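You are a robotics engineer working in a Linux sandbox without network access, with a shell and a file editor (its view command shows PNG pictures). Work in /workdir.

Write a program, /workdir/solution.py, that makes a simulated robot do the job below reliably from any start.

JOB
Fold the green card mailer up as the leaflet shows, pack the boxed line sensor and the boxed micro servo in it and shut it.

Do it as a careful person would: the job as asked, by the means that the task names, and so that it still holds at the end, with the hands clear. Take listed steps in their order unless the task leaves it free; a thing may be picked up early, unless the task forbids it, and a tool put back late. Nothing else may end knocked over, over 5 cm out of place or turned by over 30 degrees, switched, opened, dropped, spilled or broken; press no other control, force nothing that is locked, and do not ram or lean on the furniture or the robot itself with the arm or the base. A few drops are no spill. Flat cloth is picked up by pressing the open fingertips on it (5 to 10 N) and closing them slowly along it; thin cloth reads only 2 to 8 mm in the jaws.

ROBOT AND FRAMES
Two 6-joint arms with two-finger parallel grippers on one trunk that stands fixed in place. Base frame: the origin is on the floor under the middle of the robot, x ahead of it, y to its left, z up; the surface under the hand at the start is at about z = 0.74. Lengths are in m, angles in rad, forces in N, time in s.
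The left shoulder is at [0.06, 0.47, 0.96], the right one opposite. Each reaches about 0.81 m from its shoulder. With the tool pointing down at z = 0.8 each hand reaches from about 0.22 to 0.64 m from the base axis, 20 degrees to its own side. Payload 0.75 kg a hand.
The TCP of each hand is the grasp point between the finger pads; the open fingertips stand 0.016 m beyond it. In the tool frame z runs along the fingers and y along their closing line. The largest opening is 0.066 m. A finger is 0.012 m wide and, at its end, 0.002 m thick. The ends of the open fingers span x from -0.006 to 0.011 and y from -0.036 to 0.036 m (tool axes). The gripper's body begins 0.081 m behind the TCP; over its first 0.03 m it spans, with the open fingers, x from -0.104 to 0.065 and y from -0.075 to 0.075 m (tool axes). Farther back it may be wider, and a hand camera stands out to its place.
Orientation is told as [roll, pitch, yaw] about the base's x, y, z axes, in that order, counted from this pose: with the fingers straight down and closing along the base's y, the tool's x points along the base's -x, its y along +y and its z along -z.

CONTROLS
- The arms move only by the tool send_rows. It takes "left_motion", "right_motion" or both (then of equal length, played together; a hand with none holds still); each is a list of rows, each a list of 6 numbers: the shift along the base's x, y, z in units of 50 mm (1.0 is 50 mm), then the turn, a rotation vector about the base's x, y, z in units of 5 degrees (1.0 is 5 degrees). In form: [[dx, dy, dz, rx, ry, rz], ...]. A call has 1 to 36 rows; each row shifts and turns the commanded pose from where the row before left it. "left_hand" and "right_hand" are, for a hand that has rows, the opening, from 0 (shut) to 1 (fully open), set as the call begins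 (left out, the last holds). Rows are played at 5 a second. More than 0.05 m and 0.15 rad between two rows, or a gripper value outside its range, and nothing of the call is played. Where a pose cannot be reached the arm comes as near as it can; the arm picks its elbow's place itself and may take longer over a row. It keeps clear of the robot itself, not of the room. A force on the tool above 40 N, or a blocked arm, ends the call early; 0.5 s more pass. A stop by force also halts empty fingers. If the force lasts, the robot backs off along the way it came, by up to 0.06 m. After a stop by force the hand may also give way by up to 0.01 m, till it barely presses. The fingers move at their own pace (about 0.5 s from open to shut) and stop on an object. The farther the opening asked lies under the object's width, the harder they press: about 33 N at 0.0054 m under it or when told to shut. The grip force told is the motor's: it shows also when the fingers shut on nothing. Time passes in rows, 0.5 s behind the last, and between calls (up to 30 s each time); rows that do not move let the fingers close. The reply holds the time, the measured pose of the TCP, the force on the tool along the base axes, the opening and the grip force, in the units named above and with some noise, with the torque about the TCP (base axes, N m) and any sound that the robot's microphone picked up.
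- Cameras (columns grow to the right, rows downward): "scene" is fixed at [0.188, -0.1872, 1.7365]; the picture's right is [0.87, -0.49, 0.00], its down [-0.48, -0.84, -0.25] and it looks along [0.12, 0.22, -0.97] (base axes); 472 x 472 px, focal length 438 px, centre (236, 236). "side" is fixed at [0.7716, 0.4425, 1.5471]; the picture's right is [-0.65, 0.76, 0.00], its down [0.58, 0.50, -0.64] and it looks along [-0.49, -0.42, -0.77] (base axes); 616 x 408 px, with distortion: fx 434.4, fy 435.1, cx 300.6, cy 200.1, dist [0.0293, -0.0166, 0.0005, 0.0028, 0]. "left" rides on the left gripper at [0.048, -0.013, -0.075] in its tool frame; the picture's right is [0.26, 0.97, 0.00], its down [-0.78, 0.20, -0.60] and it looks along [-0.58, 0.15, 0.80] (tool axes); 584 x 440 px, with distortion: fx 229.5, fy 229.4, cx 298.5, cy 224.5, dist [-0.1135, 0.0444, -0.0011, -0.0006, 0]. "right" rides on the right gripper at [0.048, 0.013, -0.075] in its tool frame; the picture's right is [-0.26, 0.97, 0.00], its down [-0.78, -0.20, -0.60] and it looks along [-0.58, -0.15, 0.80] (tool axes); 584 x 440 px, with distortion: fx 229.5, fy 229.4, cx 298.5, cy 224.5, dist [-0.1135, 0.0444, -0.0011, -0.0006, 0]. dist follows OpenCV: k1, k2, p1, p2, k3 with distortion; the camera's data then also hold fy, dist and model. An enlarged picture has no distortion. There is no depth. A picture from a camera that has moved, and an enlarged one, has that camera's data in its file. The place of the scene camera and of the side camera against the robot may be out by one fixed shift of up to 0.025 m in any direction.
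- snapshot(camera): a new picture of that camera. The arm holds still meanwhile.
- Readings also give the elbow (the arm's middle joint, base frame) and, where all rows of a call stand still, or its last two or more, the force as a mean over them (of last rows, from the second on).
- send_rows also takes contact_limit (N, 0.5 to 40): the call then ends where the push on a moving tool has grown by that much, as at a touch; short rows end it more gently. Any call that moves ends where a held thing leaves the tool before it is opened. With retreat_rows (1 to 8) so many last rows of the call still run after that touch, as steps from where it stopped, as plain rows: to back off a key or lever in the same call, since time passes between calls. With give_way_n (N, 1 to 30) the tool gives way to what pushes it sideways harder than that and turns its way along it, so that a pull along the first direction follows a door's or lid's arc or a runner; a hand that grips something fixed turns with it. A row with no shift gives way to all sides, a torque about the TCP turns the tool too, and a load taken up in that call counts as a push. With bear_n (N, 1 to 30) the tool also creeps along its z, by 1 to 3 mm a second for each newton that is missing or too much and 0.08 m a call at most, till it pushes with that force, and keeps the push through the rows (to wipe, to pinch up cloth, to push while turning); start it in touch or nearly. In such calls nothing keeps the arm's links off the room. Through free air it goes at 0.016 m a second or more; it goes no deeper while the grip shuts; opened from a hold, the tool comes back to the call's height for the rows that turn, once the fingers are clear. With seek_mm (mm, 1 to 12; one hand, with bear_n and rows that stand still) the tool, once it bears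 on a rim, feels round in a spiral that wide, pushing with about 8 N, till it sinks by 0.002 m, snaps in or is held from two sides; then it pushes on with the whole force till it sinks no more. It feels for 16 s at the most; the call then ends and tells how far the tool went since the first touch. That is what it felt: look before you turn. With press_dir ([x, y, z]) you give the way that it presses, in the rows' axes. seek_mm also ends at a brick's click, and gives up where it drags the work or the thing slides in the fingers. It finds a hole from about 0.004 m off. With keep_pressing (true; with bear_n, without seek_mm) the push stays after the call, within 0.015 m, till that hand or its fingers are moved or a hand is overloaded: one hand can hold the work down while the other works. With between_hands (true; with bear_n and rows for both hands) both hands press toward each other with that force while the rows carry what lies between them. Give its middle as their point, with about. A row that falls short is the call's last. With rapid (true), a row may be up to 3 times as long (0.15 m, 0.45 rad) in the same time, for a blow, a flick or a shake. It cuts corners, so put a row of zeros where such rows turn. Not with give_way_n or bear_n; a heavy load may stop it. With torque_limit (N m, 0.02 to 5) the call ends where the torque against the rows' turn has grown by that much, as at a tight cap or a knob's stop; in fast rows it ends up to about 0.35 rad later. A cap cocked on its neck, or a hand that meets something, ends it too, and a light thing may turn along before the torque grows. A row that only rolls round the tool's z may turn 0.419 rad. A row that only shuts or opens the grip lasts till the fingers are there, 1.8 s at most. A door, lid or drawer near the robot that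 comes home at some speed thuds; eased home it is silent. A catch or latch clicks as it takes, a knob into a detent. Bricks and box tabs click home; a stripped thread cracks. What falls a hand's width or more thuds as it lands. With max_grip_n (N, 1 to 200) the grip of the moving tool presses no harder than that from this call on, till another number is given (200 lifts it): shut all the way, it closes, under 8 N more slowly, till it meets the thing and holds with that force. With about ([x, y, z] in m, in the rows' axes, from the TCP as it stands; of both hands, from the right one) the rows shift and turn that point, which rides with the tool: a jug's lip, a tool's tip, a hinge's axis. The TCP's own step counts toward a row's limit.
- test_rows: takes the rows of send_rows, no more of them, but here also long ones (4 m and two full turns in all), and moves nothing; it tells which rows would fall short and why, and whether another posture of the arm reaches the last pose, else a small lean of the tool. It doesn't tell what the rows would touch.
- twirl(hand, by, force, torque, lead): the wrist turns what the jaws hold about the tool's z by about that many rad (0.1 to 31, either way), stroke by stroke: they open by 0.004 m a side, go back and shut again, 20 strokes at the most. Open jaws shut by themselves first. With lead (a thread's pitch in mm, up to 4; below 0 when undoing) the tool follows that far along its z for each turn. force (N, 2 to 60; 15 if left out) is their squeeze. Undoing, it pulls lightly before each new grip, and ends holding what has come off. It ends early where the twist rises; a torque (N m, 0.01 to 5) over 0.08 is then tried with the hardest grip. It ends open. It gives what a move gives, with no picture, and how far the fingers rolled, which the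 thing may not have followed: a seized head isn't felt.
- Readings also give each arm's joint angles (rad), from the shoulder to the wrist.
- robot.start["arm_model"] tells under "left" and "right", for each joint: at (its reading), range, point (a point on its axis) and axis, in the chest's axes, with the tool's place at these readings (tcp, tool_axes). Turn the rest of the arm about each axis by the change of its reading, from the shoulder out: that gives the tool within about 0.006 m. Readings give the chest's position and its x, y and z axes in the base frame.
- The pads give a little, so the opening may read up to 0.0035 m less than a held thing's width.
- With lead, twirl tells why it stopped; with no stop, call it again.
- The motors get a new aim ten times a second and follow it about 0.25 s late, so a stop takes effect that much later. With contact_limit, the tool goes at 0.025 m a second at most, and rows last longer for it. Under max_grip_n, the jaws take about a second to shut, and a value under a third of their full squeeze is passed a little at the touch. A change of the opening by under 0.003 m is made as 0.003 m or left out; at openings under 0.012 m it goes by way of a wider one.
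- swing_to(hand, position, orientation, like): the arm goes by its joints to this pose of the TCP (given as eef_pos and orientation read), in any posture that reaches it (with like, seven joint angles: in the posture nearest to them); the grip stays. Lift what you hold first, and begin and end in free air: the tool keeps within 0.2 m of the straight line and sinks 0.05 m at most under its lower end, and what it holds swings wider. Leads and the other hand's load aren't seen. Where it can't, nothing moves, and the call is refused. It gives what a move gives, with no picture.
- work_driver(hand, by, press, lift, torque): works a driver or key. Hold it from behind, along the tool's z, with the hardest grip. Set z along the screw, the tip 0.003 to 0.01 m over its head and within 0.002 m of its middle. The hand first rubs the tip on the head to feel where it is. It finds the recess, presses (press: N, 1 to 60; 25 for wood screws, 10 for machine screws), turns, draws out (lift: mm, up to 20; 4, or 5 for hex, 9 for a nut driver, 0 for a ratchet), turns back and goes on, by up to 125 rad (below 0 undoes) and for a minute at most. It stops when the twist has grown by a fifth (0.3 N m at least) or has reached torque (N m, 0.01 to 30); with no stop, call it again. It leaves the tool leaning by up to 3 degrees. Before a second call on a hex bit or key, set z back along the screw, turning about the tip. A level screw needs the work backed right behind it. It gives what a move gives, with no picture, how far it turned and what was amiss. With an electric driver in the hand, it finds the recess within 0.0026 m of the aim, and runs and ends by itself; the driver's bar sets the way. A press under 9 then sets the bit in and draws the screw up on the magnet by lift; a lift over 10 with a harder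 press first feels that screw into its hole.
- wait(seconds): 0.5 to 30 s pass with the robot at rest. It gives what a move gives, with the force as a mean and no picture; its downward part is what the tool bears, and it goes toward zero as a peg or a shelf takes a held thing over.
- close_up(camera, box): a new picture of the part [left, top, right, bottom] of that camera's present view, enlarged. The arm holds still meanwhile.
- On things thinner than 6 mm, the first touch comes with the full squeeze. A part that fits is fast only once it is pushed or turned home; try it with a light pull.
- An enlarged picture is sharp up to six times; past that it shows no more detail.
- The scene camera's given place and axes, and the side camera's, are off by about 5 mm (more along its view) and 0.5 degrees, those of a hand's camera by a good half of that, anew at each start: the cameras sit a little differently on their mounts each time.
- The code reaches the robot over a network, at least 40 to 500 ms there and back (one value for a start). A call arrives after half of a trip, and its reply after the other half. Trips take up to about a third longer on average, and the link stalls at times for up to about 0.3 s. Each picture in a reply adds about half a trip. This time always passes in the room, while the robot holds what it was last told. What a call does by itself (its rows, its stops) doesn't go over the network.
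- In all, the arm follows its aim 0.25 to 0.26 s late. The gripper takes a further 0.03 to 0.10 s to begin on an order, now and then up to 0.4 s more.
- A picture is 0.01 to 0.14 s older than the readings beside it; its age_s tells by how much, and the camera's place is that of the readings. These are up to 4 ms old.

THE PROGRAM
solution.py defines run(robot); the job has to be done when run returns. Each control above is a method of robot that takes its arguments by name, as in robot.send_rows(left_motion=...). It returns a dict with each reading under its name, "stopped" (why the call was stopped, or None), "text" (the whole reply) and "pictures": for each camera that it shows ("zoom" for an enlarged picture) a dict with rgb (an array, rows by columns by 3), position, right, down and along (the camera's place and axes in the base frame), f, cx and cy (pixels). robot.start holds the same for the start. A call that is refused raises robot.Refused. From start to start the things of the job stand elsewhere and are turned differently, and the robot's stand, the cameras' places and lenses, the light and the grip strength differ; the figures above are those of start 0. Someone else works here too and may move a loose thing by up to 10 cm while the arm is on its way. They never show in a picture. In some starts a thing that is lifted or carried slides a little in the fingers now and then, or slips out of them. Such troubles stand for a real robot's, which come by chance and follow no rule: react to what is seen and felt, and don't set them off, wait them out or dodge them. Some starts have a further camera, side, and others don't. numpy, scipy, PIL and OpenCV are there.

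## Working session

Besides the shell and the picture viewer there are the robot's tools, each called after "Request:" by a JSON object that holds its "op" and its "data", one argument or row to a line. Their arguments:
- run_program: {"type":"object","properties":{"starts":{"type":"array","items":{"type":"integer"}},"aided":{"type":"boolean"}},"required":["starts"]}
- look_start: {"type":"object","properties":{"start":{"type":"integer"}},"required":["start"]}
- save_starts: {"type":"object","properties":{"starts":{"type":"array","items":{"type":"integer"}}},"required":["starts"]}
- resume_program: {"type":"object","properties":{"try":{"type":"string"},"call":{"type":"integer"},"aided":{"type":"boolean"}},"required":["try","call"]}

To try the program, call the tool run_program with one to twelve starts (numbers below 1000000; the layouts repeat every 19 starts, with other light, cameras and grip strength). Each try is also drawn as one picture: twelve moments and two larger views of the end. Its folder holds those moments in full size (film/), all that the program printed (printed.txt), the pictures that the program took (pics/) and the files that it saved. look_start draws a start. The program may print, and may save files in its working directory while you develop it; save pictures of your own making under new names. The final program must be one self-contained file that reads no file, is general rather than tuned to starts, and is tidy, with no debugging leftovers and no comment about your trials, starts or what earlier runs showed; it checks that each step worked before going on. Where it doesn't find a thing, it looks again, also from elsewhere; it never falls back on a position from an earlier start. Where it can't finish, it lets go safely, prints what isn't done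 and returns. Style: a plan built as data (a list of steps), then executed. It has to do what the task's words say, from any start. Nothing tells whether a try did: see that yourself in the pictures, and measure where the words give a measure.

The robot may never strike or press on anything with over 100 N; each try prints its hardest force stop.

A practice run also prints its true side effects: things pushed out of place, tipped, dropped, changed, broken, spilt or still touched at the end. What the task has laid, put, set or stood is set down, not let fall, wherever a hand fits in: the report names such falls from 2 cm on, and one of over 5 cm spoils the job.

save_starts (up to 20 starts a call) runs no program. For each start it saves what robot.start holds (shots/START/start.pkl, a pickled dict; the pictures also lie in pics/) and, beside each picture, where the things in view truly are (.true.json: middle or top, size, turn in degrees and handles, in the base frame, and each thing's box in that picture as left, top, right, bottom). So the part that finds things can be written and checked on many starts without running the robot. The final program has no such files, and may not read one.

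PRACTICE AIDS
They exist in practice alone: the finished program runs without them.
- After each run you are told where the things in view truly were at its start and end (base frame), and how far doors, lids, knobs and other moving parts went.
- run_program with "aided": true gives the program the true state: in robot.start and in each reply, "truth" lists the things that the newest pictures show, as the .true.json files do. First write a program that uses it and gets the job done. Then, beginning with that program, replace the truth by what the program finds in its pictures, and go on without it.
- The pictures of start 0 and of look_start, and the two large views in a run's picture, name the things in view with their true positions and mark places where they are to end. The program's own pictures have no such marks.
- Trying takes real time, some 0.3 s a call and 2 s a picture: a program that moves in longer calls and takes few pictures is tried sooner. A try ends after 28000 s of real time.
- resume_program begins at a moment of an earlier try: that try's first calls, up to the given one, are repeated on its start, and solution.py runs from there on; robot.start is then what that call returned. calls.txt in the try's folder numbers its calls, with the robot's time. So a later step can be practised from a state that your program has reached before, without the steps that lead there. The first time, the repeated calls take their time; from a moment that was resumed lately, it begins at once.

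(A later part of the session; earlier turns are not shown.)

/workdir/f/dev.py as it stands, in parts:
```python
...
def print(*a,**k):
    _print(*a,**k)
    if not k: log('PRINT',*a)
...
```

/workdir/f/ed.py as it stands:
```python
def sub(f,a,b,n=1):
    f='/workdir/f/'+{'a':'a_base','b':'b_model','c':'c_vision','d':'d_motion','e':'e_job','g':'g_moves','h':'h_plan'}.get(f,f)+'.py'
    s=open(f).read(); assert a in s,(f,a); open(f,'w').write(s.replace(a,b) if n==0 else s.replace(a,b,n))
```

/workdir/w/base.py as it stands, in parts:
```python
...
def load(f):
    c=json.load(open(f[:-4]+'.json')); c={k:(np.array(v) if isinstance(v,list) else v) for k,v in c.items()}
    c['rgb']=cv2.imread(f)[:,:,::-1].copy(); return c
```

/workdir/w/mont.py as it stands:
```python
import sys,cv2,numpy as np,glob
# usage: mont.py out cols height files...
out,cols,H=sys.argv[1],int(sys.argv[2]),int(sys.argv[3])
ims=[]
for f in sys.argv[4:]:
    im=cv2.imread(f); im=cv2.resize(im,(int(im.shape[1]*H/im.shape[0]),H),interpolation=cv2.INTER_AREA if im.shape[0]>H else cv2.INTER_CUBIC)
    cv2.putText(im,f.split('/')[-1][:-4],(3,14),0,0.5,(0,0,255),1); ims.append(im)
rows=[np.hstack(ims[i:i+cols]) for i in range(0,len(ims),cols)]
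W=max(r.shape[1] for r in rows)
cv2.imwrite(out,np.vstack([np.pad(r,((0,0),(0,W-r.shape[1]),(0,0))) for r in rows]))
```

Request:
{"op": "run_program", "data": {
  "starts": [7,0,1,11],
  "aided": true
}}

```text
start 7: the program ran to its end; ended at 173 s after 99 calls; force stops 0; side effects: none; picture: runs/044_start7/film.png
truly, at the start (base frame, m): green card mailer middle [0.355, 0.01, 0.741], turned -90.0 degrees; boxed line sensor middle [0.456, -0.285, 0.748], turned -122.0 degrees; green card mailer inside top [0.359, 0.01, 0.743], turned -90.0 degrees; boxed micro servo middle [0.414, 0.328, 0.748], turned -103.0 degrees; green card mailer left outer wall middle [0.355, 0.133, 0.741], turned to -0.0 degrees (shut 90.0, open 0.0); green card mailer left wall top middle [0.355, 0.166, 0.741], turned to 0.0 degrees (shut 90.0, open 0.0); green card mailer left front ear middle [0.273, 0.124, 0.741], turned to -0.0 degrees (shut 90.0, open 0.0); green card mailer left inner wall middle [0.355, 0.199, 0.741], turned to 0.0 degrees (shut 90.0, open 0.0); green card mailer left back ear middle [0.437, 0.124, 0.741], turned to 0.0 degrees (shut 90.0, open 0.0); green card mailer right wall top middle [0.355, -0.145, 0.741], turned to 0.0 degrees (shut 90.0, open 0.0); green card mailer right outer wall middle [0.355, -0.113, 0.741], turned to -0.0 degrees (shut 90.0, open 0.0); green card mailer right inner wall middle [0.355, -0.178, 0.741], turned to 0.0 degrees (shut 90.0, open 0.0); green card mailer right front ear middle [0.273, -0.103, 0.741], turned to -0.0 degrees (shut 90.0, open 0.0); green card mailer front wall middle [0.272, 0.01, 0.741], turned to 0.0 degrees (shut 90.0, open 0.0); green card mailer right back ear middle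 [0.438, -0.103, 0.741], turned to 0.0 degrees (shut 90.0, open 0.0); green card mailer back wall middle [0.439, 0.01, 0.741], turned to -0.0 degrees (shut 90.0, open 0.0)
truly, at the end (base frame, m): green card mailer middle [0.354, -0.005, 0.741], turned -87.0 degrees; boxed line sensor middle [0.402, -0.377, 0.748], turned -123.0 degrees; green card mailer inside top [0.358, -0.005, 0.743], turned -87.0 degrees; boxed micro servo middle [0.414, 0.328, 0.748], turned -103.0 degrees; green card mailer right inner wall middle [0.363, -0.193, 0.743], turned to 0.1 degrees (shut 90.0, open 0.0); green card mailer left inner wall middle [0.344, 0.183, 0.742], turned to 0.0 degrees (shut 90.0, open 0.0); green card mailer right wall top middle [0.361, -0.16, 0.742], turned to 0.0 degrees (shut 90.0, open 0.0); green card mailer left lid wing middle [0.469, 0.105, 0.831], turned to 2.6 degrees (shut 90.0, open 0.0); green card mailer left wall top middle [0.346, 0.151, 0.742], turned to -0.1 degrees (shut 90.0, open 0.0); green card mailer right lid wing middle [0.48, -0.102, 0.831], turned to 0.3 degrees (shut 90.0, open 0.0); green card mailer right front ear middle [0.28, -0.122, 0.754], turned to 0.1 degrees (shut 90.0, open 0.0); green card mailer right outer wall middle [0.36, -0.128, 0.742], turned to 0.6 degrees (shut 90.0, open 0.0); green card mailer left back ear middle [0.419, 0.112, 0.764], turned to 0.1 degrees (shut 90.0, open 0.0); green card mailer left outer wall middle [0.348, 0.118, 0.742], turned to 0.4 degrees (shut 90.0, open 0.0); green card mailer right back ear middle [0.43, -0.115, 0.764], turned to 0.1 degrees (shut 90.0, open 0.0); green card mailer left front ear middle [0.269, 0.105, 0.754], turned to 0.1 degrees (shut 90.0, open 0.0)
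truly, parts that move: green card mailer left outer wall turns from 90 (shut) to 0 (open) degrees: -0 at the start, -0 to 3 on the way, 0.4 at the end; green card mailer left wall top turns from 90 (shut) to 0 (open) degrees: 0 at the start, -0.1 to 0 on the way, -0.1 at the end; green card mailer left front ear turns from 90 (shut) to 0 (open) degrees: -0 at the start, -0 to 0.1 on the way, 0.1 at the end; green card mailer left inner wall turns from 90 (shut) to 0 (open) degrees: 0 at the start, 0 to 0.1 on the way, 0 at the end; green card mailer left back ear turns from 90 (shut) to 0 (open) degrees: 0 at the start, 0 to 0.1 on the way, 0.1 at the end; green card mailer right wall top turns from 90 (shut) to 0 (open) degrees: 0 at the start, -0.1 to 0 on the way, 0 at the end; green card mailer right outer wall turns from 90 (shut) to 0 (open) degrees: -0 at the start, -0 to 3 on the way, 0.6 at the end; green card mailer right inner wall turns from 90 (shut) to 0 (open) degrees: 0 at the start, 0 to 0.1 on the way, 0.1 at the end
t 171.6 {}

start 0: the program ran to its end; ended at 177 s after 99 calls; force stops 0; side effects: none; picture: runs/044_start0/film.png
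truly, at the start (base frame, m): green card mailer middle [0.332, -0.052, 0.741], turned -90.0 degrees; boxed line sensor middle [0.369, -0.335, 0.748], turned -106.0 degrees; green card mailer inside top [0.336, -0.052, 0.743], turned -90.0 degrees; boxed micro servo middle [0.408, 0.312, 0.748], turned -118.0 degrees; green card mailer right inner wall middle [0.333, -0.24, 0.741], turned to 0.0 degrees (shut 90.0, open 0.0); green card mailer right lid wing middle [0.498, -0.155, 0.741], turned to 0.0 degrees (shut 90.0, open 0.0); green card mailer right back ear middle [0.415, -0.165, 0.741], turned to 0.0 degrees (shut 90.0, open 0.0); green card mailer right wall top middle [0.333, -0.208, 0.741], turned to 0.0 degrees (shut 90.0, open 0.0); green card mailer right outer wall middle [0.332, -0.175, 0.741], turned to -0.0 degrees (shut 90.0, open 0.0); green card mailer left front ear middle [0.25, 0.062, 0.741], turned to -0.0 degrees (shut 90.0, open 0.0); green card mailer left outer wall middle [0.332, 0.071, 0.741], turned to -0.0 degrees (shut 90.0, open 0.0); green card mailer left wall top middle [0.332, 0.104, 0.741], turned to 0.0 degrees (shut 90.0, open 0.0); green card mailer left inner wall middle [0.332, 0.136, 0.741], turned to 0.0 degrees (shut 90.0, open 0.0); green card mailer front wall middle [0.249, -0.052, 0.741], turned to 0.0 degrees (shut 90.0, open 0.0); green card mailer left back ear middle [0.414, 0.062, 0.741], turned to 0.0 degrees (shut 90.0, open 0.0); green card mailer lid middle [0.498, -0.051, 0.741], turned to -0.0 degrees (shut 90.0, open 0.0)
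truly, at the end (base frame, m): green card mailer middle [0.358, 0.01, 0.741], turned -91.0 degrees; boxed line sensor middle [0.369, -0.335, 0.748], turned -106.0 degrees; green card mailer inside top [0.362, 0.01, 0.743], turned -91.0 degrees; boxed micro servo middle [0.392, 0.382, 0.748], turned -117.0 degrees; green card mailer left inner wall middle [0.361, 0.198, 0.742], turned to 0.1 degrees (shut 90.0, open 0.0); green card mailer right inner wall middle [0.355, -0.178, 0.743], turned to 0.1 degrees (shut 90.0, open 0.0); green card mailer left wall top middle [0.361, 0.166, 0.742], turned to -0.1 degrees (shut 90.0, open 0.0); green card mailer right wall top middle [0.356, -0.146, 0.742], turned to -0.0 degrees (shut 90.0, open 0.0); green card mailer left lid wing middle [0.48, 0.111, 0.832], turned to 3.0 degrees (shut 90.0, open 0.0); green card mailer right lid wing middle [0.478, -0.096, 0.831], turned to 0.3 degrees (shut 90.0, open 0.0); green card mailer left front ear middle [0.281, 0.125, 0.753], turned to 0.0 degrees (shut 90.0, open 0.0); green card mailer left outer wall middle [0.36, 0.133, 0.742], turned to 0.4 degrees (shut 90.0, open 0.0); green card mailer right outer wall middle [0.356, -0.113, 0.742], turned to 0.6 degrees (shut 90.0, open 0.0); green card mailer left back ear middle [0.431, 0.122, 0.764], turned to 0.1 degrees (shut 90.0, open 0.0); green card mailer right back ear middle [0.427, -0.105, 0.764], turned to 0.2 degrees (shut 90.0, open 0.0); green card mailer right front ear middle [0.277, -0.103, 0.753], turned to 0.1 degrees (shut 90.0, open 0.0)
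truly, parts that move: green card mailer right inner wall turns from 90 (shut) to 0 (open) degrees: 0 at the start, 0 to 0.2 on the way, 0.1 at the end; green card mailer right lid wing turns from 90 (shut) to 0 (open) degrees: 0 at the start, 0 to 0.3 on the way, 0.3 at the end; green card mailer right back ear turns from 90 (shut) to 0 (open) degrees: 0 at the start, 0 to 0.2 on the way, 0.2 at the end; green card mailer right wall top turns from 90 (shut) to 0 (open) degrees: 0 at the start, -0.2 to 0 on the way, -0 at the end; green card mailer right outer wall turns from 90 (shut) to 0 (open) degrees: -0 at the start, -0 to 3.9 on the way, 0.6 at the end; green card mailer left front ear turns from 90 (shut) to 0 (open) degrees: -0 at the start, -0 to -0 on the way, 0 at the end; green card mailer left outer wall turns from 90 (shut) to 0 (open) degrees: -0 at the start, -0 to 3.4 on the way, 0.4 at the end; green card mailer left wall top turns from 90 (shut) to 0 (open) degrees: 0 at the start, -0.1 to 0 on the way, -0.1 at the end
t 175.3 {}

start 1: the program ran to its end; ended at 155 s after 99 calls; force stops 0; side effects: none; picture: runs/044_start1/film.png
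truly, at the start (base frame, m): green card mailer middle [0.312, -0.067, 0.741], turned -59.0 degrees; boxed line sensor middle [0.358, -0.329, 0.748], turned -87.0 degrees; green card mailer inside top [0.316, -0.065, 0.743], turned -59.0 degrees; boxed micro servo middle [0.404, 0.285, 0.748], turned -67.0 degrees; green card mailer left lid wing middle [0.402, 0.107, 0.741], turned to 0.0 degrees (shut 90.0, open 0.0); green card mailer left back ear middle [0.325, 0.073, 0.741], turned to 0.0 degrees (shut 90.0, open 0.0); green card mailer lid middle [0.454, 0.018, 0.741], turned to -0.0 degrees (shut 90.0, open 0.0); green card mailer right outer wall middle [0.375, -0.173, 0.741], turned to -0.0 degrees (shut 90.0, open 0.0); green card mailer right wall top middle [0.391, -0.201, 0.741], turned to 0.0 degrees (shut 90.0, open 0.0); green card mailer right inner wall middle [0.408, -0.229, 0.741], turned to 0.0 degrees (shut 90.0, open 0.0); green card mailer right front ear middle [0.299, -0.206, 0.741], turned to -0.0 degrees (shut 90.0, open 0.0); green card mailer tuck flap middle [0.522, 0.057, 0.741], turned to -0.0 degrees (shut 90.0, open 0.0); green card mailer back wall middle [0.384, -0.024, 0.741], turned to -0.0 degrees (shut 90.0, open 0.0); green card mailer right back ear middle [0.441, -0.123, 0.741], turned to 0.0 degrees (shut 90.0, open 0.0); green card mailer left outer wall middle [0.249, 0.039, 0.741], turned to -0.0 degrees (shut 90.0, open 0.0); green card mailer left wall top middle [0.233, 0.067, 0.741], turned to 0.0 degrees (shut 90.0, open 0.0)
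truly, at the end (base frame, m): green card mailer middle [0.354, -0.003, 0.741], turned -86.0 degrees; boxed line sensor middle [0.358, -0.329, 0.748], turned -87.0 degrees; green card mailer inside top [0.358, -0.003, 0.743], turned -86.0 degrees; boxed micro servo middle [0.393, 0.38, 0.748], turned -67.0 degrees; green card mailer right inner wall middle [0.367, -0.191, 0.742], turned to 0.1 degrees (shut 90.0, open 0.0); green card mailer left inner wall middle [0.34, 0.184, 0.742], turned to 0.0 degrees (shut 90.0, open 0.0); green card mailer right wall top middle [0.365, -0.159, 0.742], turned to -0.0 degrees (shut 90.0, open 0.0); green card mailer left lid wing middle [0.465, 0.109, 0.832], turned to 2.3 degrees (shut 90.0, open 0.0); green card mailer left wall top middle [0.342, 0.152, 0.742], turned to 0.0 degrees (shut 90.0, open 0.0); green card mailer right lid wing middle [0.481, -0.098, 0.832], turned to 0.3 degrees (shut 90.0, open 0.0); green card mailer right front ear middle [0.283, -0.123, 0.753], turned to 0.2 degrees (shut 90.0, open 0.0); green card mailer right outer wall middle [0.363, -0.126, 0.742], turned to 0.6 degrees (shut 90.0, open 0.0); green card mailer left back ear middle [0.416, 0.115, 0.764], turned to 0.1 degrees (shut 90.0, open 0.0); green card mailer left outer wall middle [0.345, 0.119, 0.742], turned to 0.3 degrees (shut 90.0, open 0.0); green card mailer right back ear middle [0.433, -0.112, 0.764], turned to 0.1 degrees (shut 90.0, open 0.0); green card mailer left front ear middle [0.266, 0.104, 0.753], turned to 0.0 degrees (shut 90.0, open 0.0)
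truly, parts that move: green card mailer left lid wing turns from 90 (shut) to 0 (open) degrees: 0 at the start, -23.3 to 105.7 on the way, 2.3 at the end; green card mailer left back ear turns from 90 (shut) to 0 (open) degrees: 0 at the start, 0 to 0.1 on the way, 0.1 at the end; green card mailer lid turns from 90 (shut) to 0 (open) degrees: -0 at the start, -4.8 to 5.1 on the way, 0.7 at the end; green card mailer right outer wall turns from 90 (shut) to 0 (open) degrees: -0 at the start, -0 to 3.8 on the way, 0.6 at the end; green card mailer right wall top turns from 90 (shut) to 0 (open) degrees: 0 at the start, -0.1 to 0 on the way, -0 at the end; green card mailer right inner wall turns from 90 (shut) to 0 (open) degrees: 0 at the start, 0 to 0.1 on the way, 0.1 at the end; green card mailer right front ear turns from 90 (shut) to 0 (open) degrees: -0 at the start, -0.3 to 0.2 on the way, 0.2 at the end; green card mailer tuck flap turns from 90 (shut) to 0 (open) degrees: -0 at the start, -0 to 0.2 on the way, 0.2 at the end
t 154.3 {}

start 11: the program crashed; ended at 110 s after 84 calls; force stops 0; side effects: none; picture: runs/044_start11/film.png
truly, at the start (base frame, m): green card mailer middle [0.372, -0.067, 0.741], turned -79.0 degrees; boxed line sensor middle [0.516, -0.342, 0.748], turned -113.0 degrees; green card mailer inside top [0.376, -0.066, 0.743], turned -79.0 degrees; boxed micro servo middle [0.484, 0.325, 0.748], turned -67.0 degrees; green card mailer left inner wall middle [0.337, 0.118, 0.741], turned to 0.0 degrees (shut 90.0, open 0.0); green card mailer left wall top middle [0.343, 0.086, 0.741], turned to 0.0 degrees (shut 90.0, open 0.0); green card mailer left outer wall middle [0.349, 0.054, 0.741],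 turned to -0.0 degrees (shut 90.0, open 0.0); green card mailer left front ear middle [0.27, 0.03, 0.741], turned to -0.0 degrees (shut 90.0, open 0.0); green card mailer left back ear middle [0.432, 0.06, 0.741], turned to 0.0 degrees (shut 90.0, open 0.0); green card mailer left lid wing middle [0.516, 0.066, 0.741], turned to 0.0 degrees (shut 90.0, open 0.0); green card mailer front wall middle [0.291, -0.082, 0.741], turned to 0.0 degrees (shut 90.0, open 0.0); green card mailer back wall middle [0.455, -0.051, 0.741], turned to -0.0 degrees (shut 90.0, open 0.0); green card mailer right front ear middle [0.313, -0.194, 0.741], turned to -0.0 degrees (shut 90.0, open 0.0); green card mailer right outer wall middle [0.395, -0.188, 0.741], turned to -0.0 degrees (shut 90.0, open 0.0); green card mailer lid middle [0.535, -0.036, 0.741], turned to -0.0 degrees (shut 90.0, open 0.0); green card mailer right wall top middle [0.402, -0.22, 0.741], turned to 0.0 degrees (shut 90.0, open 0.0)
truly, at the end (base frame, m): green card mailer middle [0.372, -0.067, 0.741], turned -79.0 degrees; boxed line sensor middle [0.516, -0.342, 0.748], turned -113.0 degrees; green card mailer inside top [0.376, -0.066, 0.743], turned -79.0 degrees; boxed micro servo middle [0.484, 0.325, 0.748], turned -67.0 degrees; green card mailer right inner wall middle [0.408, -0.252, 0.741], turned to 0.0 degrees (shut 90.0, open 0.0); green card mailer right wall top middle [0.402, -0.22, 0.741], turned to 0.0 degrees (shut 90.0, open 0.0); green card mailer right front ear middle [0.313, -0.194, 0.741], turned to -0.0 degrees (shut 90.0, open 0.0); green card mailer right outer wall middle [0.395, -0.188, 0.741], turned to -0.0 degrees (shut 90.0, open 0.0); green card mailer left inner wall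 middle [0.337, 0.118, 0.741], turned to 0.0 degrees (shut 90.0, open 0.0); green card mailer right back ear middle [0.474, -0.163, 0.741], turned to 0.0 degrees (shut 90.0, open 0.0); green card mailer front wall middle [0.291, -0.082, 0.741], turned to 0.0 degrees (shut 90.0, open 0.0); green card mailer left wall top middle [0.343, 0.086, 0.741], turned to 0.0 degrees (shut 90.0, open 0.0); green card mailer left outer wall middle [0.349, 0.054, 0.741], turned to -0.0 degrees (shut 90.0, open 0.0); green card mailer left back ear middle [0.432, 0.06, 0.741], turned to 0.0 degrees (shut 90.0, open 0.0); green card mailer right lid wing middle [0.555, -0.138, 0.741], turned to 0.0 degrees (shut 90.0, open 0.0); green card mailer back wall middle [0.455, -0.051, 0.741], turned to -0.0 degrees (shut 90.0, open 0.0)
truly, parts that move: green card mailer left inner wall turns from 90 (shut) to 0 (open) degrees: 0 at the start, 0 to 0 on the way, 0 at the end; green card mailer left wall top turns from 90 (shut) to 0 (open) degrees: 0 at the start, 0 to 0 on the way, 0 at the end; green card mailer left outer wall turns from 90 (shut) to 0 (open) degrees: -0 at the start, -0 to -0 on the way, -0 at the end; green card mailer left front ear turns from 90 (shut) to 0 (open) degrees: -0 at the start, -0 to -0 on the way, -0 at the end; green card mailer left back ear turns from 90 (shut) to 0 (open) degrees: 0 at the start, 0 to 0 on the way, 0 at the end; green card mailer left lid wing turns from 90 (shut) to 0 (open) degrees: 0 at the start, 0 to 0 on the way, 0 at the end; green card mailer front wall turns from 90 (shut) to 0 (open) degrees: 0 at the start, 0 to 0 on the way, 0 at the end; green card mailer back wall turns from 90 (shut) to 0 (open) degrees: -0 at the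 start, -0 to -0 on the way, -0 at the end
Stopping: the arms could not be measured against the mailer.
Traceback (most recent call last):
  File "solution.py", line 1502, in run
    job.calibrate()
    ~~~~~~~~~~~~~^^
  File "solution.py", line 1546, in new
    try: r=old(s,*a,**k)
           ~~~^^^^^^^^^^
  File "solution.py", line 781, in calibrate
    raise GiveUp('the arms could not be measured against the mailer')
<run_path>.GiveUp: the arms could not be measured against the mailer

During handling of the above exception, another exception occurred:

Traceback (most recent call last):
  File "solution.py", line 1614, in run
    try: _run(sp)
         ~~~~^^^^
  File "solution.py", line 1510, in run
    print('Not done:', '; '.join(step.name for step in PLAN if not step.done(job)))
                       ~~~~~~~~~^^^^^^^^^^^^^^^^^^^^^^^^^^^^^^^^^^^^^^^^^^^^^^^^^^
  File "solution.py", line 1510, in <genexpr>
    print('Not done:', '; '.join(step.name for step in PLAN if not step.done(job)))
                                                                   ~~~~~~~~~^^^^^
  File "solution.py", line 1411, in <lambda>
    return lambda job: any(condition(job) for condition in conditions)
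                       ~~~^^^^^^^^^^^^^^^^^^^^^^^^^^^^^^^^^^^^^^^^^^^^
  File "solution.py", line 1411, in <genexpr>
    return lambda job: any(condition(job) for condition in conditions)
                           ~~~~~~~~~^^^^^
  File "solution.py", line 1427, in <lambda>
    return either(lambda job: part in job.packed or abs(job.parts[part][1]) > 315, every(*map(raised, HANDS)))
                                                        ~~~~~~~~~^^^^^^
KeyError: Part(name='boxed line sensor', size=(72, 44, 16), colour='orange', berth=-33)
```

```bash
cd /workdir; for s in 7 0 1 11; do echo == $s; grep -v "^  [0-9]" runs/044_start$s/log.txt | cut -c1-260; done; grep "^  [0-9]" runs/044_start1/log.txt | cut -c1-200 | sed -n 12,80p
```

```text
== 7
CAL [352.9 11.7 0.4] [355.  10.   0.] [-31 -3 -2 75 41 -66 -2 -0 3 3 -2 1] [-17 -7 8 58 -7 -21 6 0 -4 6 -5 0] 
LOCATE boxed line sensor [459 -280 63] [ 456. -285. -122.    8.]
LOCATE boxed micro servo [414 328 78] [ 414.  328. -103.    8.]
47.4 SURVEY [352.4 11.8 0.4] q0.98 Li6 Ro-3 Ri6 | dpose[-2.6 1.8 0.4] Li:0/6 Ri:0/6
STEP set the boxed line sensor aside 0
LOCATE boxed line sensor [453 -278 63] [ 456. -285. -122.    8.]
LOCATE boxed line sensor [400 -373 60] [ 402. -377. -123.    8.]
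75.3 SURVEY [352.3 11.6 0.3] q0.98 Li5 Ro-3 Ri7 | dpose[-2.7 1.6 0.3] Li:0/5 Ri:0/7
STEP raise a wing 0
99.2 SURVEY [358.6 18.7 -3.4] q0.97 Lo-3 Li7 Lw45 Ro-3 Ri7 | dpose[-3.4 1.7 0.6] Li:-0/7 Ri:-0/7
113.2 SURVEY [352.2 -2.8 1.4] q0.98 Li6 Lw46 Ri6 | dpose[-2.8 1.2 0.4] Li:0/6 Ri:0/6
STEP crease the front and back walls 0
171.6 SURVEY [350.7 -3.5 3.2] q0.93 F26 B52 tk-3 Li8 Ri8 | dpose[-3.3 1.5 0.2] Li:0/8 Ri:0/8
STEP stand the back wall up 0
PRINT t 171.6 {}
== 0
   no sight ('right',)
CAL [334.3 -55.9 -0.5] [332. -52.   0.] [-2 -4 3 34 -39 112 -1 1 -3 5 3 -1] [-4 5 -3 -39 13 5 -4 -2 -2 1 -3 0] 
LOCATE boxed line sensor [370 -340 78] [ 369. -335. -106.    8.]
LOCATE boxed micro servo [418 308 60] [ 408.  312. -118.    8.]
47.0 SURVEY [334.5 -55.9 -0.5] q0.98 Li3 Ri3 | dpose[2.5 -3.9 -0.5] 
STEP set the boxed micro servo aside 0
LOCATE boxed micro servo [418 308 60] [ 408.  312. -118.    8.]
LOCATE boxed micro servo [402 378 63] [ 392.  382. -117.    8.]
78.1 SURVEY [334.3 -56.0 -0.5] q0.97 Li3 Ri3 | dpose[2.3 -4.0 -0.5] 
92.9 SURVEY [356.0 -1.9 -0.6] q0.98 Li3 Ri4 | dpose[3.0 -3.9 -0.6] 
STEP raise a wing 0
116.9 SURVEY [359.3 1.7 -3.8] q0.98 Li5 Lw47 Ri4 | dpose[3.3 -4.3 -0.8] Ri:0/4 Li:0/5
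STEP crease the front and back walls 0
175.3 SURVEY [361.5 5.6 -1.6] q0.95 F24 B53 Li8 Lw3 Ri6 | dpose[3.5 -4.4 -0.6] Ri:0/6 Li:0/8
STEP stand the back wall up 0
PRINT t 175.3 {}
== 1
   no sight ('right',)
CAL [313.3 -66.5 30.2] [312. -67.  31.] [5 -2 4 -17 -24 -15 1 -1 1 -1 -0 -0] [-26 1 -7 61 24 -51 -4 -2 6 2 -3 -0] 
LOCATE boxed line sensor [358 -329 93] [ 358. -329.  -87.    8.]
LOCATE boxed micro servo [410 284 -63] [404. 285. -67.   8.]
39.1 SURVEY [313.1 -66.2 30.3] q0.92  | dpose[1.1 0.8 -0.7] 
STEP set the boxed micro servo aside 0
LOCATE boxed micro servo [410 284 -63] [404. 285. -67.   8.]
LOCATE boxed micro servo [400 381 -66] [393. 380. -67.   8.]
64.2 SURVEY [313.1 -66.2 30.3] q0.92  | dpose[1.1 0.8 -0.7] 
78.5 SURVEY [349.9 -4.0 2.0] q0.98 Ri3 | dpose[1.9 0.0 0.0] 
STEP raise a wing 0
99.9 SURVEY [352.7 -0.7 0.7] q0.98 Lw51 Ri4 | dpose[1.7 0.3 -0.3] 
STEP crease the front and back walls 0
154.3 SURVEY [355.5 -2.8 3.8] q0.94 F24 B53 Li4 Rt-3 Ri6 | dpose[1.5 0.2 -0.2] Ri:0/6
STEP stand the back wall up 0
PRINT t 154.3 {}
== 11
   no sight ('right',)
   no sight ('right',)
   no sight ('right',)
   no sight ('right',)
   no sight ('right',)
   no sight ('right',)
   no sight ('right',)
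   no sight ('right',)
   no sight ('right',)
   no sight ('right',)
   no sight ('right',)
   no sight ('right',)
CAL [374.2 -71.1 10.4] [372. -67.  11.] [14 1 -4 -12 -29 -12 3 -1 -2 -2 -4 0] [3 8 -12 -53 26 -36 1 0 0 -0 -1 -0] the arms could not be measured against the mailer
PRINT Stopping: the arms could not be measured against the mailer.
  39 to_lookout:744 l[207 315 214]e[-2 0 4]F[0 -0 -3]g66 r[-104 -221 212]e[0 0 2]F[-0 1 -1]g66 M[312 -67 31]  
  44 locate:845 l[167 328 193]e[2 1 3]F[-1 0 1]g66 r[-103 -222 213]e[1 0 3]F[0 1 -2]g66 M[312 -67 31]  
  46 pick_up:1202 l[264 313 94]e[0 -0 4]F[-3 1 1]g66 M[312 -67 31]  
  48 pick_up:1209 l[261 252 34]e[3 0 4]F[-1 1 1]g66 M[312 -67 31]  
  50 pick_up:1210 l[259 250 8]e[2 -3 2]F[1 0 2]g66 M[312 -67 31]  
  52 pick_up:1211 l[259 250 8]e[2 -3 2]F[2 -1 1]g35 M[312 -67 31]  
  54 set_aside:1227 l[297 337 16]e[-1 -0 1]F[4 -1 -3]g35 M[312 -67 31]  
  55 put_down:1218 l[297 338 7]e[-1 0 2]F[-2 -1 8]g35 M[312 -67 31]  
  56 put_down:1219 l[296 340 5]e[-3 2 -1]F[1 0 -1]g46 M[312 -67 31]  
  58 put_down:1220 l[296 338 44]e[-1 -0 2]F[1 -1 -2]g46 M[312 -67 31]  
  60 locate:845 l[164 328 193]e[-1 -0 3]F[4 -1 -1]g66 r[-102 -222 214]e[2 0 4]F[1 0 0]g66 M[312 -67 31]  
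  64 to_lookout:744 l[205 315 210]e[-3 -1 0]F[0 0 -2]g66 r[-102 -222 215]e[2 0 5]F[0 1 -1]g66 M[312 -67 31]  
  67 drag_blank:1370 l[82 113 79]e[-4 1 -1]F[-2 2 0]g0 r[-2 -181 80]e[-2 -0 0]F[-3 -1 0]g0 M[312 -67 31]  
  69 drag_blank:1372 l[81 112 14]e[-4 -0 -0]F[-1 0 1]g0 r[-1 -180 16]e[-2 1 2]F[-0 1 2]g0 M[312 -67 31]  
  70 drag_blank:1373 l[82 110 7]e[-2 -2 2]F[-1 1 3]g0 r[-1 -181 7]e[-1 1 2]F[1 -0 2]g0 M[312 -67 31]  
  70 drag_blank:1374 l[82 110 7]e[-2 -2 2]F[0 -0 9]g0 r[0 -181 6]e[-1 1 1]F[-3 -1 13]g0 M[312 -67 31]  
  74 drag_blank:1375 l[201 90 6]e[3 3 1]F[-6 -1 8]g0 r[-26 -112 6]e[-5 6 1]F[4 -0 2]g0 M[348 -4 2]  
  75 drag_blank:1377 l[87 114 7]e[2 4 -1]F[-0 -1 -2]g0 r[-2 -179 8]e[-2 3 -0]F[3 2 -2]g0 M[348 -4 2]  
  76 drag_blank:1378 l[88 113 76]e[3 3 -4]F[0 1 -3]g0 r[-2 -180 77]e[-2 2 -3]F[-0 -0 -3]g0 M[348 -4 2]  
  78 to_lookout:744 l[-17 310 212]e[1 0 2]F[2 -2 -0]g66 r[-18 -309 210]e[0 1 0]F[-0 1 -2]g66 M[348 -4 2]  
  82 raise_wing:963 l[178 105 96]e[1 2 1]F[-4 4 2]g66 r[173 -47 76]e[-1 -2 -4]F[-2 -4 -0]g0 M[348 -4 2]  
  84 raise_wing:964 l[178 103 26]e[1 -0 2]F[0 -0 2]g66 r[174 -47 16]e[-0 -2 -2]F[-2 -1 1]g0 M[348 -4 2]  
  85 raise_wing:965 l[178 103 16]e[1 -0 0]F[0 1 1]g66 r[173 -46 9]e[-1 -1 -1]F[-4 -3 2]g0 M[348 -4 2]  
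  88 raise_wing:966 l[175 104 9]e[-2 1 1]F[-6 5 10]g66 r[174 -45 5]e[-0 0 0]F[5 4 23]g0 M[348 -5 2]  
  90 raise_wing:968 l[175 100 9]e[-2 0 1]F[-8 21 8]g66 r[174 -45 5]e[-0 0 0]F[6 -4 25]g0 M[348 -5 2]  
  93 raise_wing:970 l[178 36 60]e[3 -4 7]F[3 -4 8]g65 r[175 -47 5]e[1 -2 0]F[1 -1 23]g0 M[350 -2 1] Lw106 
  96 raise_wing:972 l[152 181 109]e[2 1 -1]F[5 -3 -1]g66 r[151 -87 88]e[1 3 -2]F[4 5 -1]g0 M[351 -1 1] Lw52 
  100 to_lookout:744 l[-3 314 210]e[1 -0 -0]F[4 -2 0]g66 r[-24 -302 211]e[2 3 1]F[1 2 0]g66 M[351 -1 1] Lw52 
  110 crease_walls:995 l[180 148 83]e[0 2 -1]F[-4 1 0]g26 r[-76 2 45]e[0 2 -0]F[-1 -2 1]g0 M[351 -1 1]  
  112 crease_walls:996 l[177 130 44]e[-3 0 -3]F[-4 2 2]g26 r[-75 2 14]e[1 2 0]F[-1 -3 3]g0 M[351 -1 1]  
  115 crease_walls:997 l[179 104 21]e[-1 2 0]F[-3 3 2]g26 r[-73 2 6]e[3 2 1]F[-4 -4 26]g0 M[351 -1 1]  
  116 crease_walls:998 l[180 103 22]e[-0 1 1]F[-6 3 3]g2 M[351 -1 1] Lw45 
  118 crease_walls:1001 l[140 107 129]e[2 0 -3]F[4 -4 -5]g2 M[346 -1 1]/25 F25 B8 lid3 Lo3 Lw27 Ro3 
  121 crease_walls:1002 l[6 116 213]e[8 7 -16]F[8 -2 -17]g2 M[325 4 4]/52 F52 B35 lid-5 Lw18 Ro4 
  123 crease_walls:1003 l[131 112 137]e[-0 5 -6]F[-6 3 -0]g2 M[344 1 2]/26 F26 B14 Lo4 Lw27 Ro3 
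  128 crease_walls:1004 l[179 107 33]e[3 1 0]F[-4 1 3]g2 r[-15 -41 13]e[3 -1 -1]F[-0 -0 0]g0 M[357 -5 3]/5 F24 B12 Lo4 Lw31 
  131 crease_walls:1007 r[-15 -42 4]e[3 -2 -1]F[-0 -2 24]g0 M[357 -5 3] F24 B8 Lo4 Lw31 
  133 crease_walls:1008 l[123 109 108]e[4 1 -2]F[4 -3 -7]g2 M[356 -4 3] F24 B52 lid3 Lw19 
  135 crease_walls:1009 l[6 110 119]e[-1 1 1]F[4 -3 -7]g2 M[352 -2 6] F24 B106 lid4 Lw7 
  137 crease_walls:1010 l[21 110 123]e[1 2 0]F[-2 4 2]g2 M[352 -2 6] F24 B105 lid5 Lw-23 
  140 crease_walls:1011 M[352 -2 6] F24 B105 lid5 Lw-23 
  143 crease_walls:1012 l[116 116 107]e[0 6 -4]F[-5 4 -0]g2 M[354 -3 4] F24 B56 lid3 
  144 crease_walls:1013 l[118 115 110]e[3 5 -2]F[-2 1 1]g33 M[354 -3 4] F24 B54 
  147 crease_walls:1014 l[113 204 111]e[2 2 -2]F[3 -1 -3]g33 r[-22 -69 68]e[3 1 -2]F[1 3 -2]g0 M[354 -3 4] F24 B53 
  154 to_lookout:744 l[-12 311 212]e[2 0 2]F[3 -1 0]g66 r[-19 -307 212]e[2 3 2]F[3 2 -1]g66 M[354 -3 4] F24 B53 
```

View /workdir/runs/044_start11/film.png

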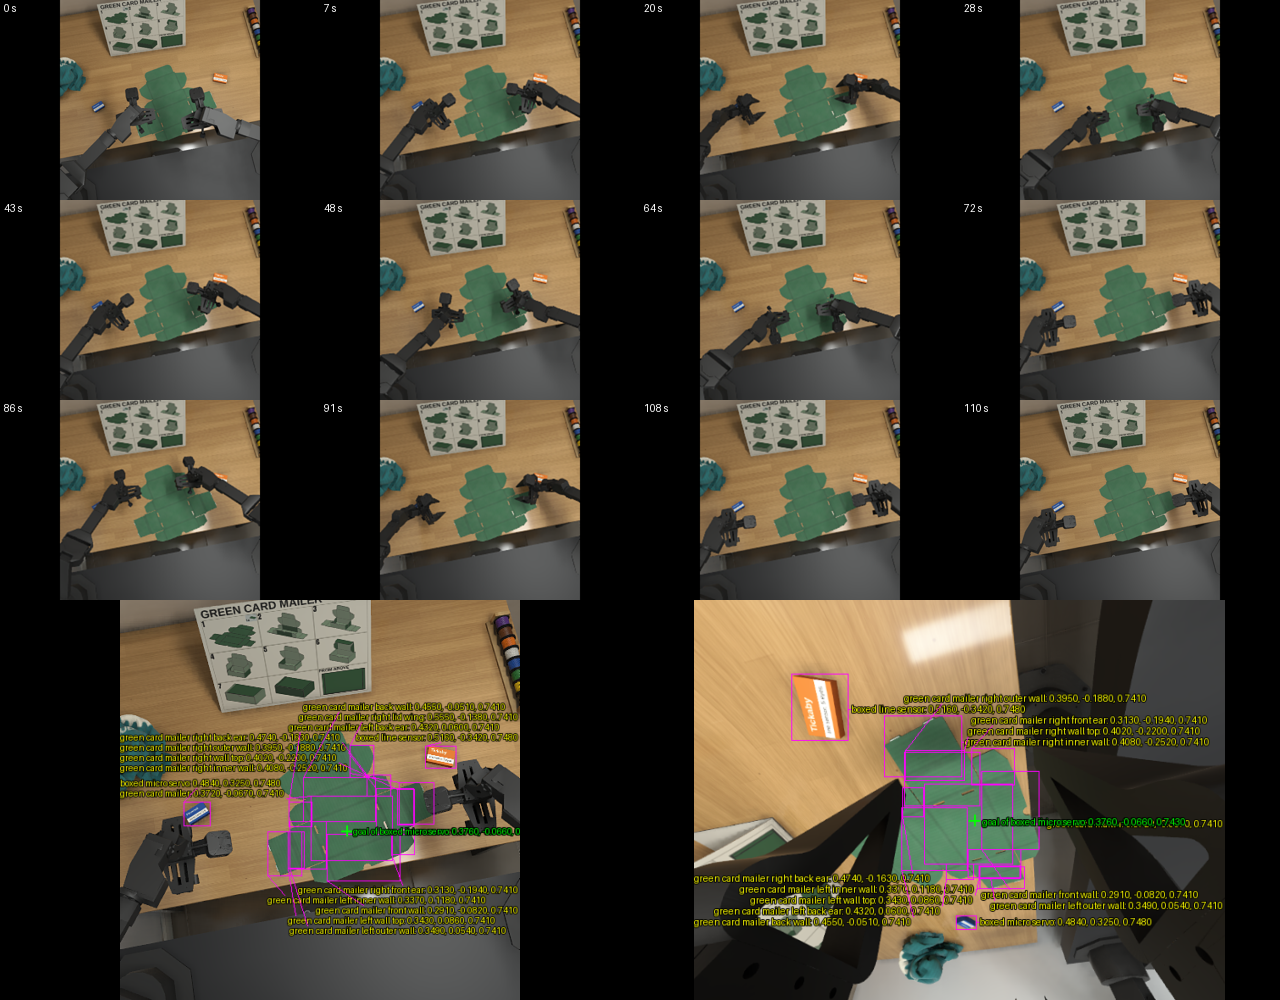

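```bash
cd /workdir; sed -n 1,200p w/cal.py | grep -n "pickle.dump" -B12 | head -50; python3 - <<'E'
import pickle
d=pickle.load(open('/workdir/w/cal7.pkl','rb')); print(type(d), d if not isinstance(d,dict) else {k:v for k,v in d.items()})
E
grep -n "cal7\|cal{" w/*.py | head; ls runs/044_start11/pics | head -70 | tr '\n' ' '
```

```text
<class 'tuple'> (array([0.35424199, 0.01076236, 0.00641462]), {'left': array([-3.23934726e-02, -1.93804920e-04, -6.55522304e-03,  7.68278322e-02,
        4.13097895e-02, -6.75538688e-02, -2.61761464e-03,  1.59678548e-05,
        4.19291896e-03,  5.25403123e-03,  4.06181837e-03,  7.41579719e-04]), 'right': array([-0.01933171, -0.0043799 ,  0.00520666,  0.05710032, -0.00735067,
       -0.02222345,  0.00546345, -0.00088661, -0.00442098,  0.00245462,
       -0.00294185,  0.00032435])})
w/arm.py:91:        s.rig=Rig(robot); s.robot=robot; pose,s.cal=pickle.load(open(f'/workdir/w/cal{start}.pkl','rb')); s.M=np.r_[pose[:2],0.74]; s.yaw=pose[2]; s.side=1; s.ang={}; s.fold={}; s.was={}
w/t3.py:19:    pickle.dump((pose,cal),open(f'w/cal{st}.pkl','wb'))
w/t3.py:20:pose,cal=pickle.load(open('w/cal7.pkl','rb'))
000_left.json 000_left.png 000_right.json 000_right.png 000_scene.json 000_scene.png 000_side.json 000_side.png 002_zoom.json 002_zoom.png 003_zoom.json 003_zoom.png 006_zoom.json 006_zoom.png 007_zoom.json 007_zoom.png 009_zoom.json 009_zoom.png 010_zoom.json 010_zoom.png 013_zoom.json 013_zoom.png 014_zoom.json 014_zoom.png 017_zoom.json 017_zoom.png 018_zoom.json 018_zoom.png 020_zoom.json 020_zoom.png 021_zoom.json 021_zoom.png 024_zoom.json 024_zoom.png 025_zoom.json 025_zoom.png 027_zoom.json 027_zoom.png 028_zoom.json 028_zoom.png 031_zoom.json 031_zoom.png 032_zoom.json 032_zoom.png 033_zoom.json 033_zoom.png 035_zoom.json 035_zoom.png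 036_zoom.json 036_zoom.png 039_zoom.json 039_zoom.png 040_zoom.json 040_zoom.png 042_zoom.json 042_zoom.png 043_zoom.json 043_zoom.png 046_zoom.json 046_zoom.png 047_zoom.json 047_zoom.png 050_zoom.json 050_zoom.png 051_zoom.json 051_zoom.png 053_zoom.json 053_zoom.png 054_zoom.json 054_zoom.png 
```

```bash
cd /workdir; P=runs/044_start11/pics; python3 w/mont.py /tmp/m.png 4 240 $P/{006,009,013,017,020,024,027,031}_zoom.png $P/{007,010,014,018,021,025,028,032}_zoom.png; grep -n "no sight\|calibrate" runs/044_start11/log.txt | cut -c1-60 | head -14
```

```text
2:  7 calibrate:771 l[36 275 130]e[-1 1 0]F[-4 3 0]g66 r[-33
3:  11 calibrate:771 l[78 192 91]e[0 -0 1]F[1 -0 1]g66 r[34 
4:   no sight ('right',)
5:  14 calibrate:771 l[142 180 71]e[1 2 1]F[-5 3 1]g66 r[94 
6:  20 calibrate:771 l[123 244 61]e[0 -1 1]F[4 -0 -2]g66 r[5
7:   no sight ('right',)
8:  23 calibrate:771 l[8 184 60]e[-2 -0 -0]F[-0 0 -2]g66 r[-
9:   no sight ('right',)
10:  28 calibrate:771 l[48 179 58]e[-2 2 -2]F[-2 2 1]g66 r[8
11:   no sight ('right',)
12:  31 calibrate:771 l[67 274 71]e[1 -0 1]F[2 -2 -2]g66 r[-
13:  36 calibrate:771 l[31 381 212]e[1 -1 2]F[4 -2 0]g66 r[-
15:  43 calibrate:771 l[34 276 129]e[-2 2 -1]F[-3 3 0]g66 r[
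16:  47 calibrate:771 l[78 192 91]e[-0 0 1]F[1 -0 2]g66 r[32
```

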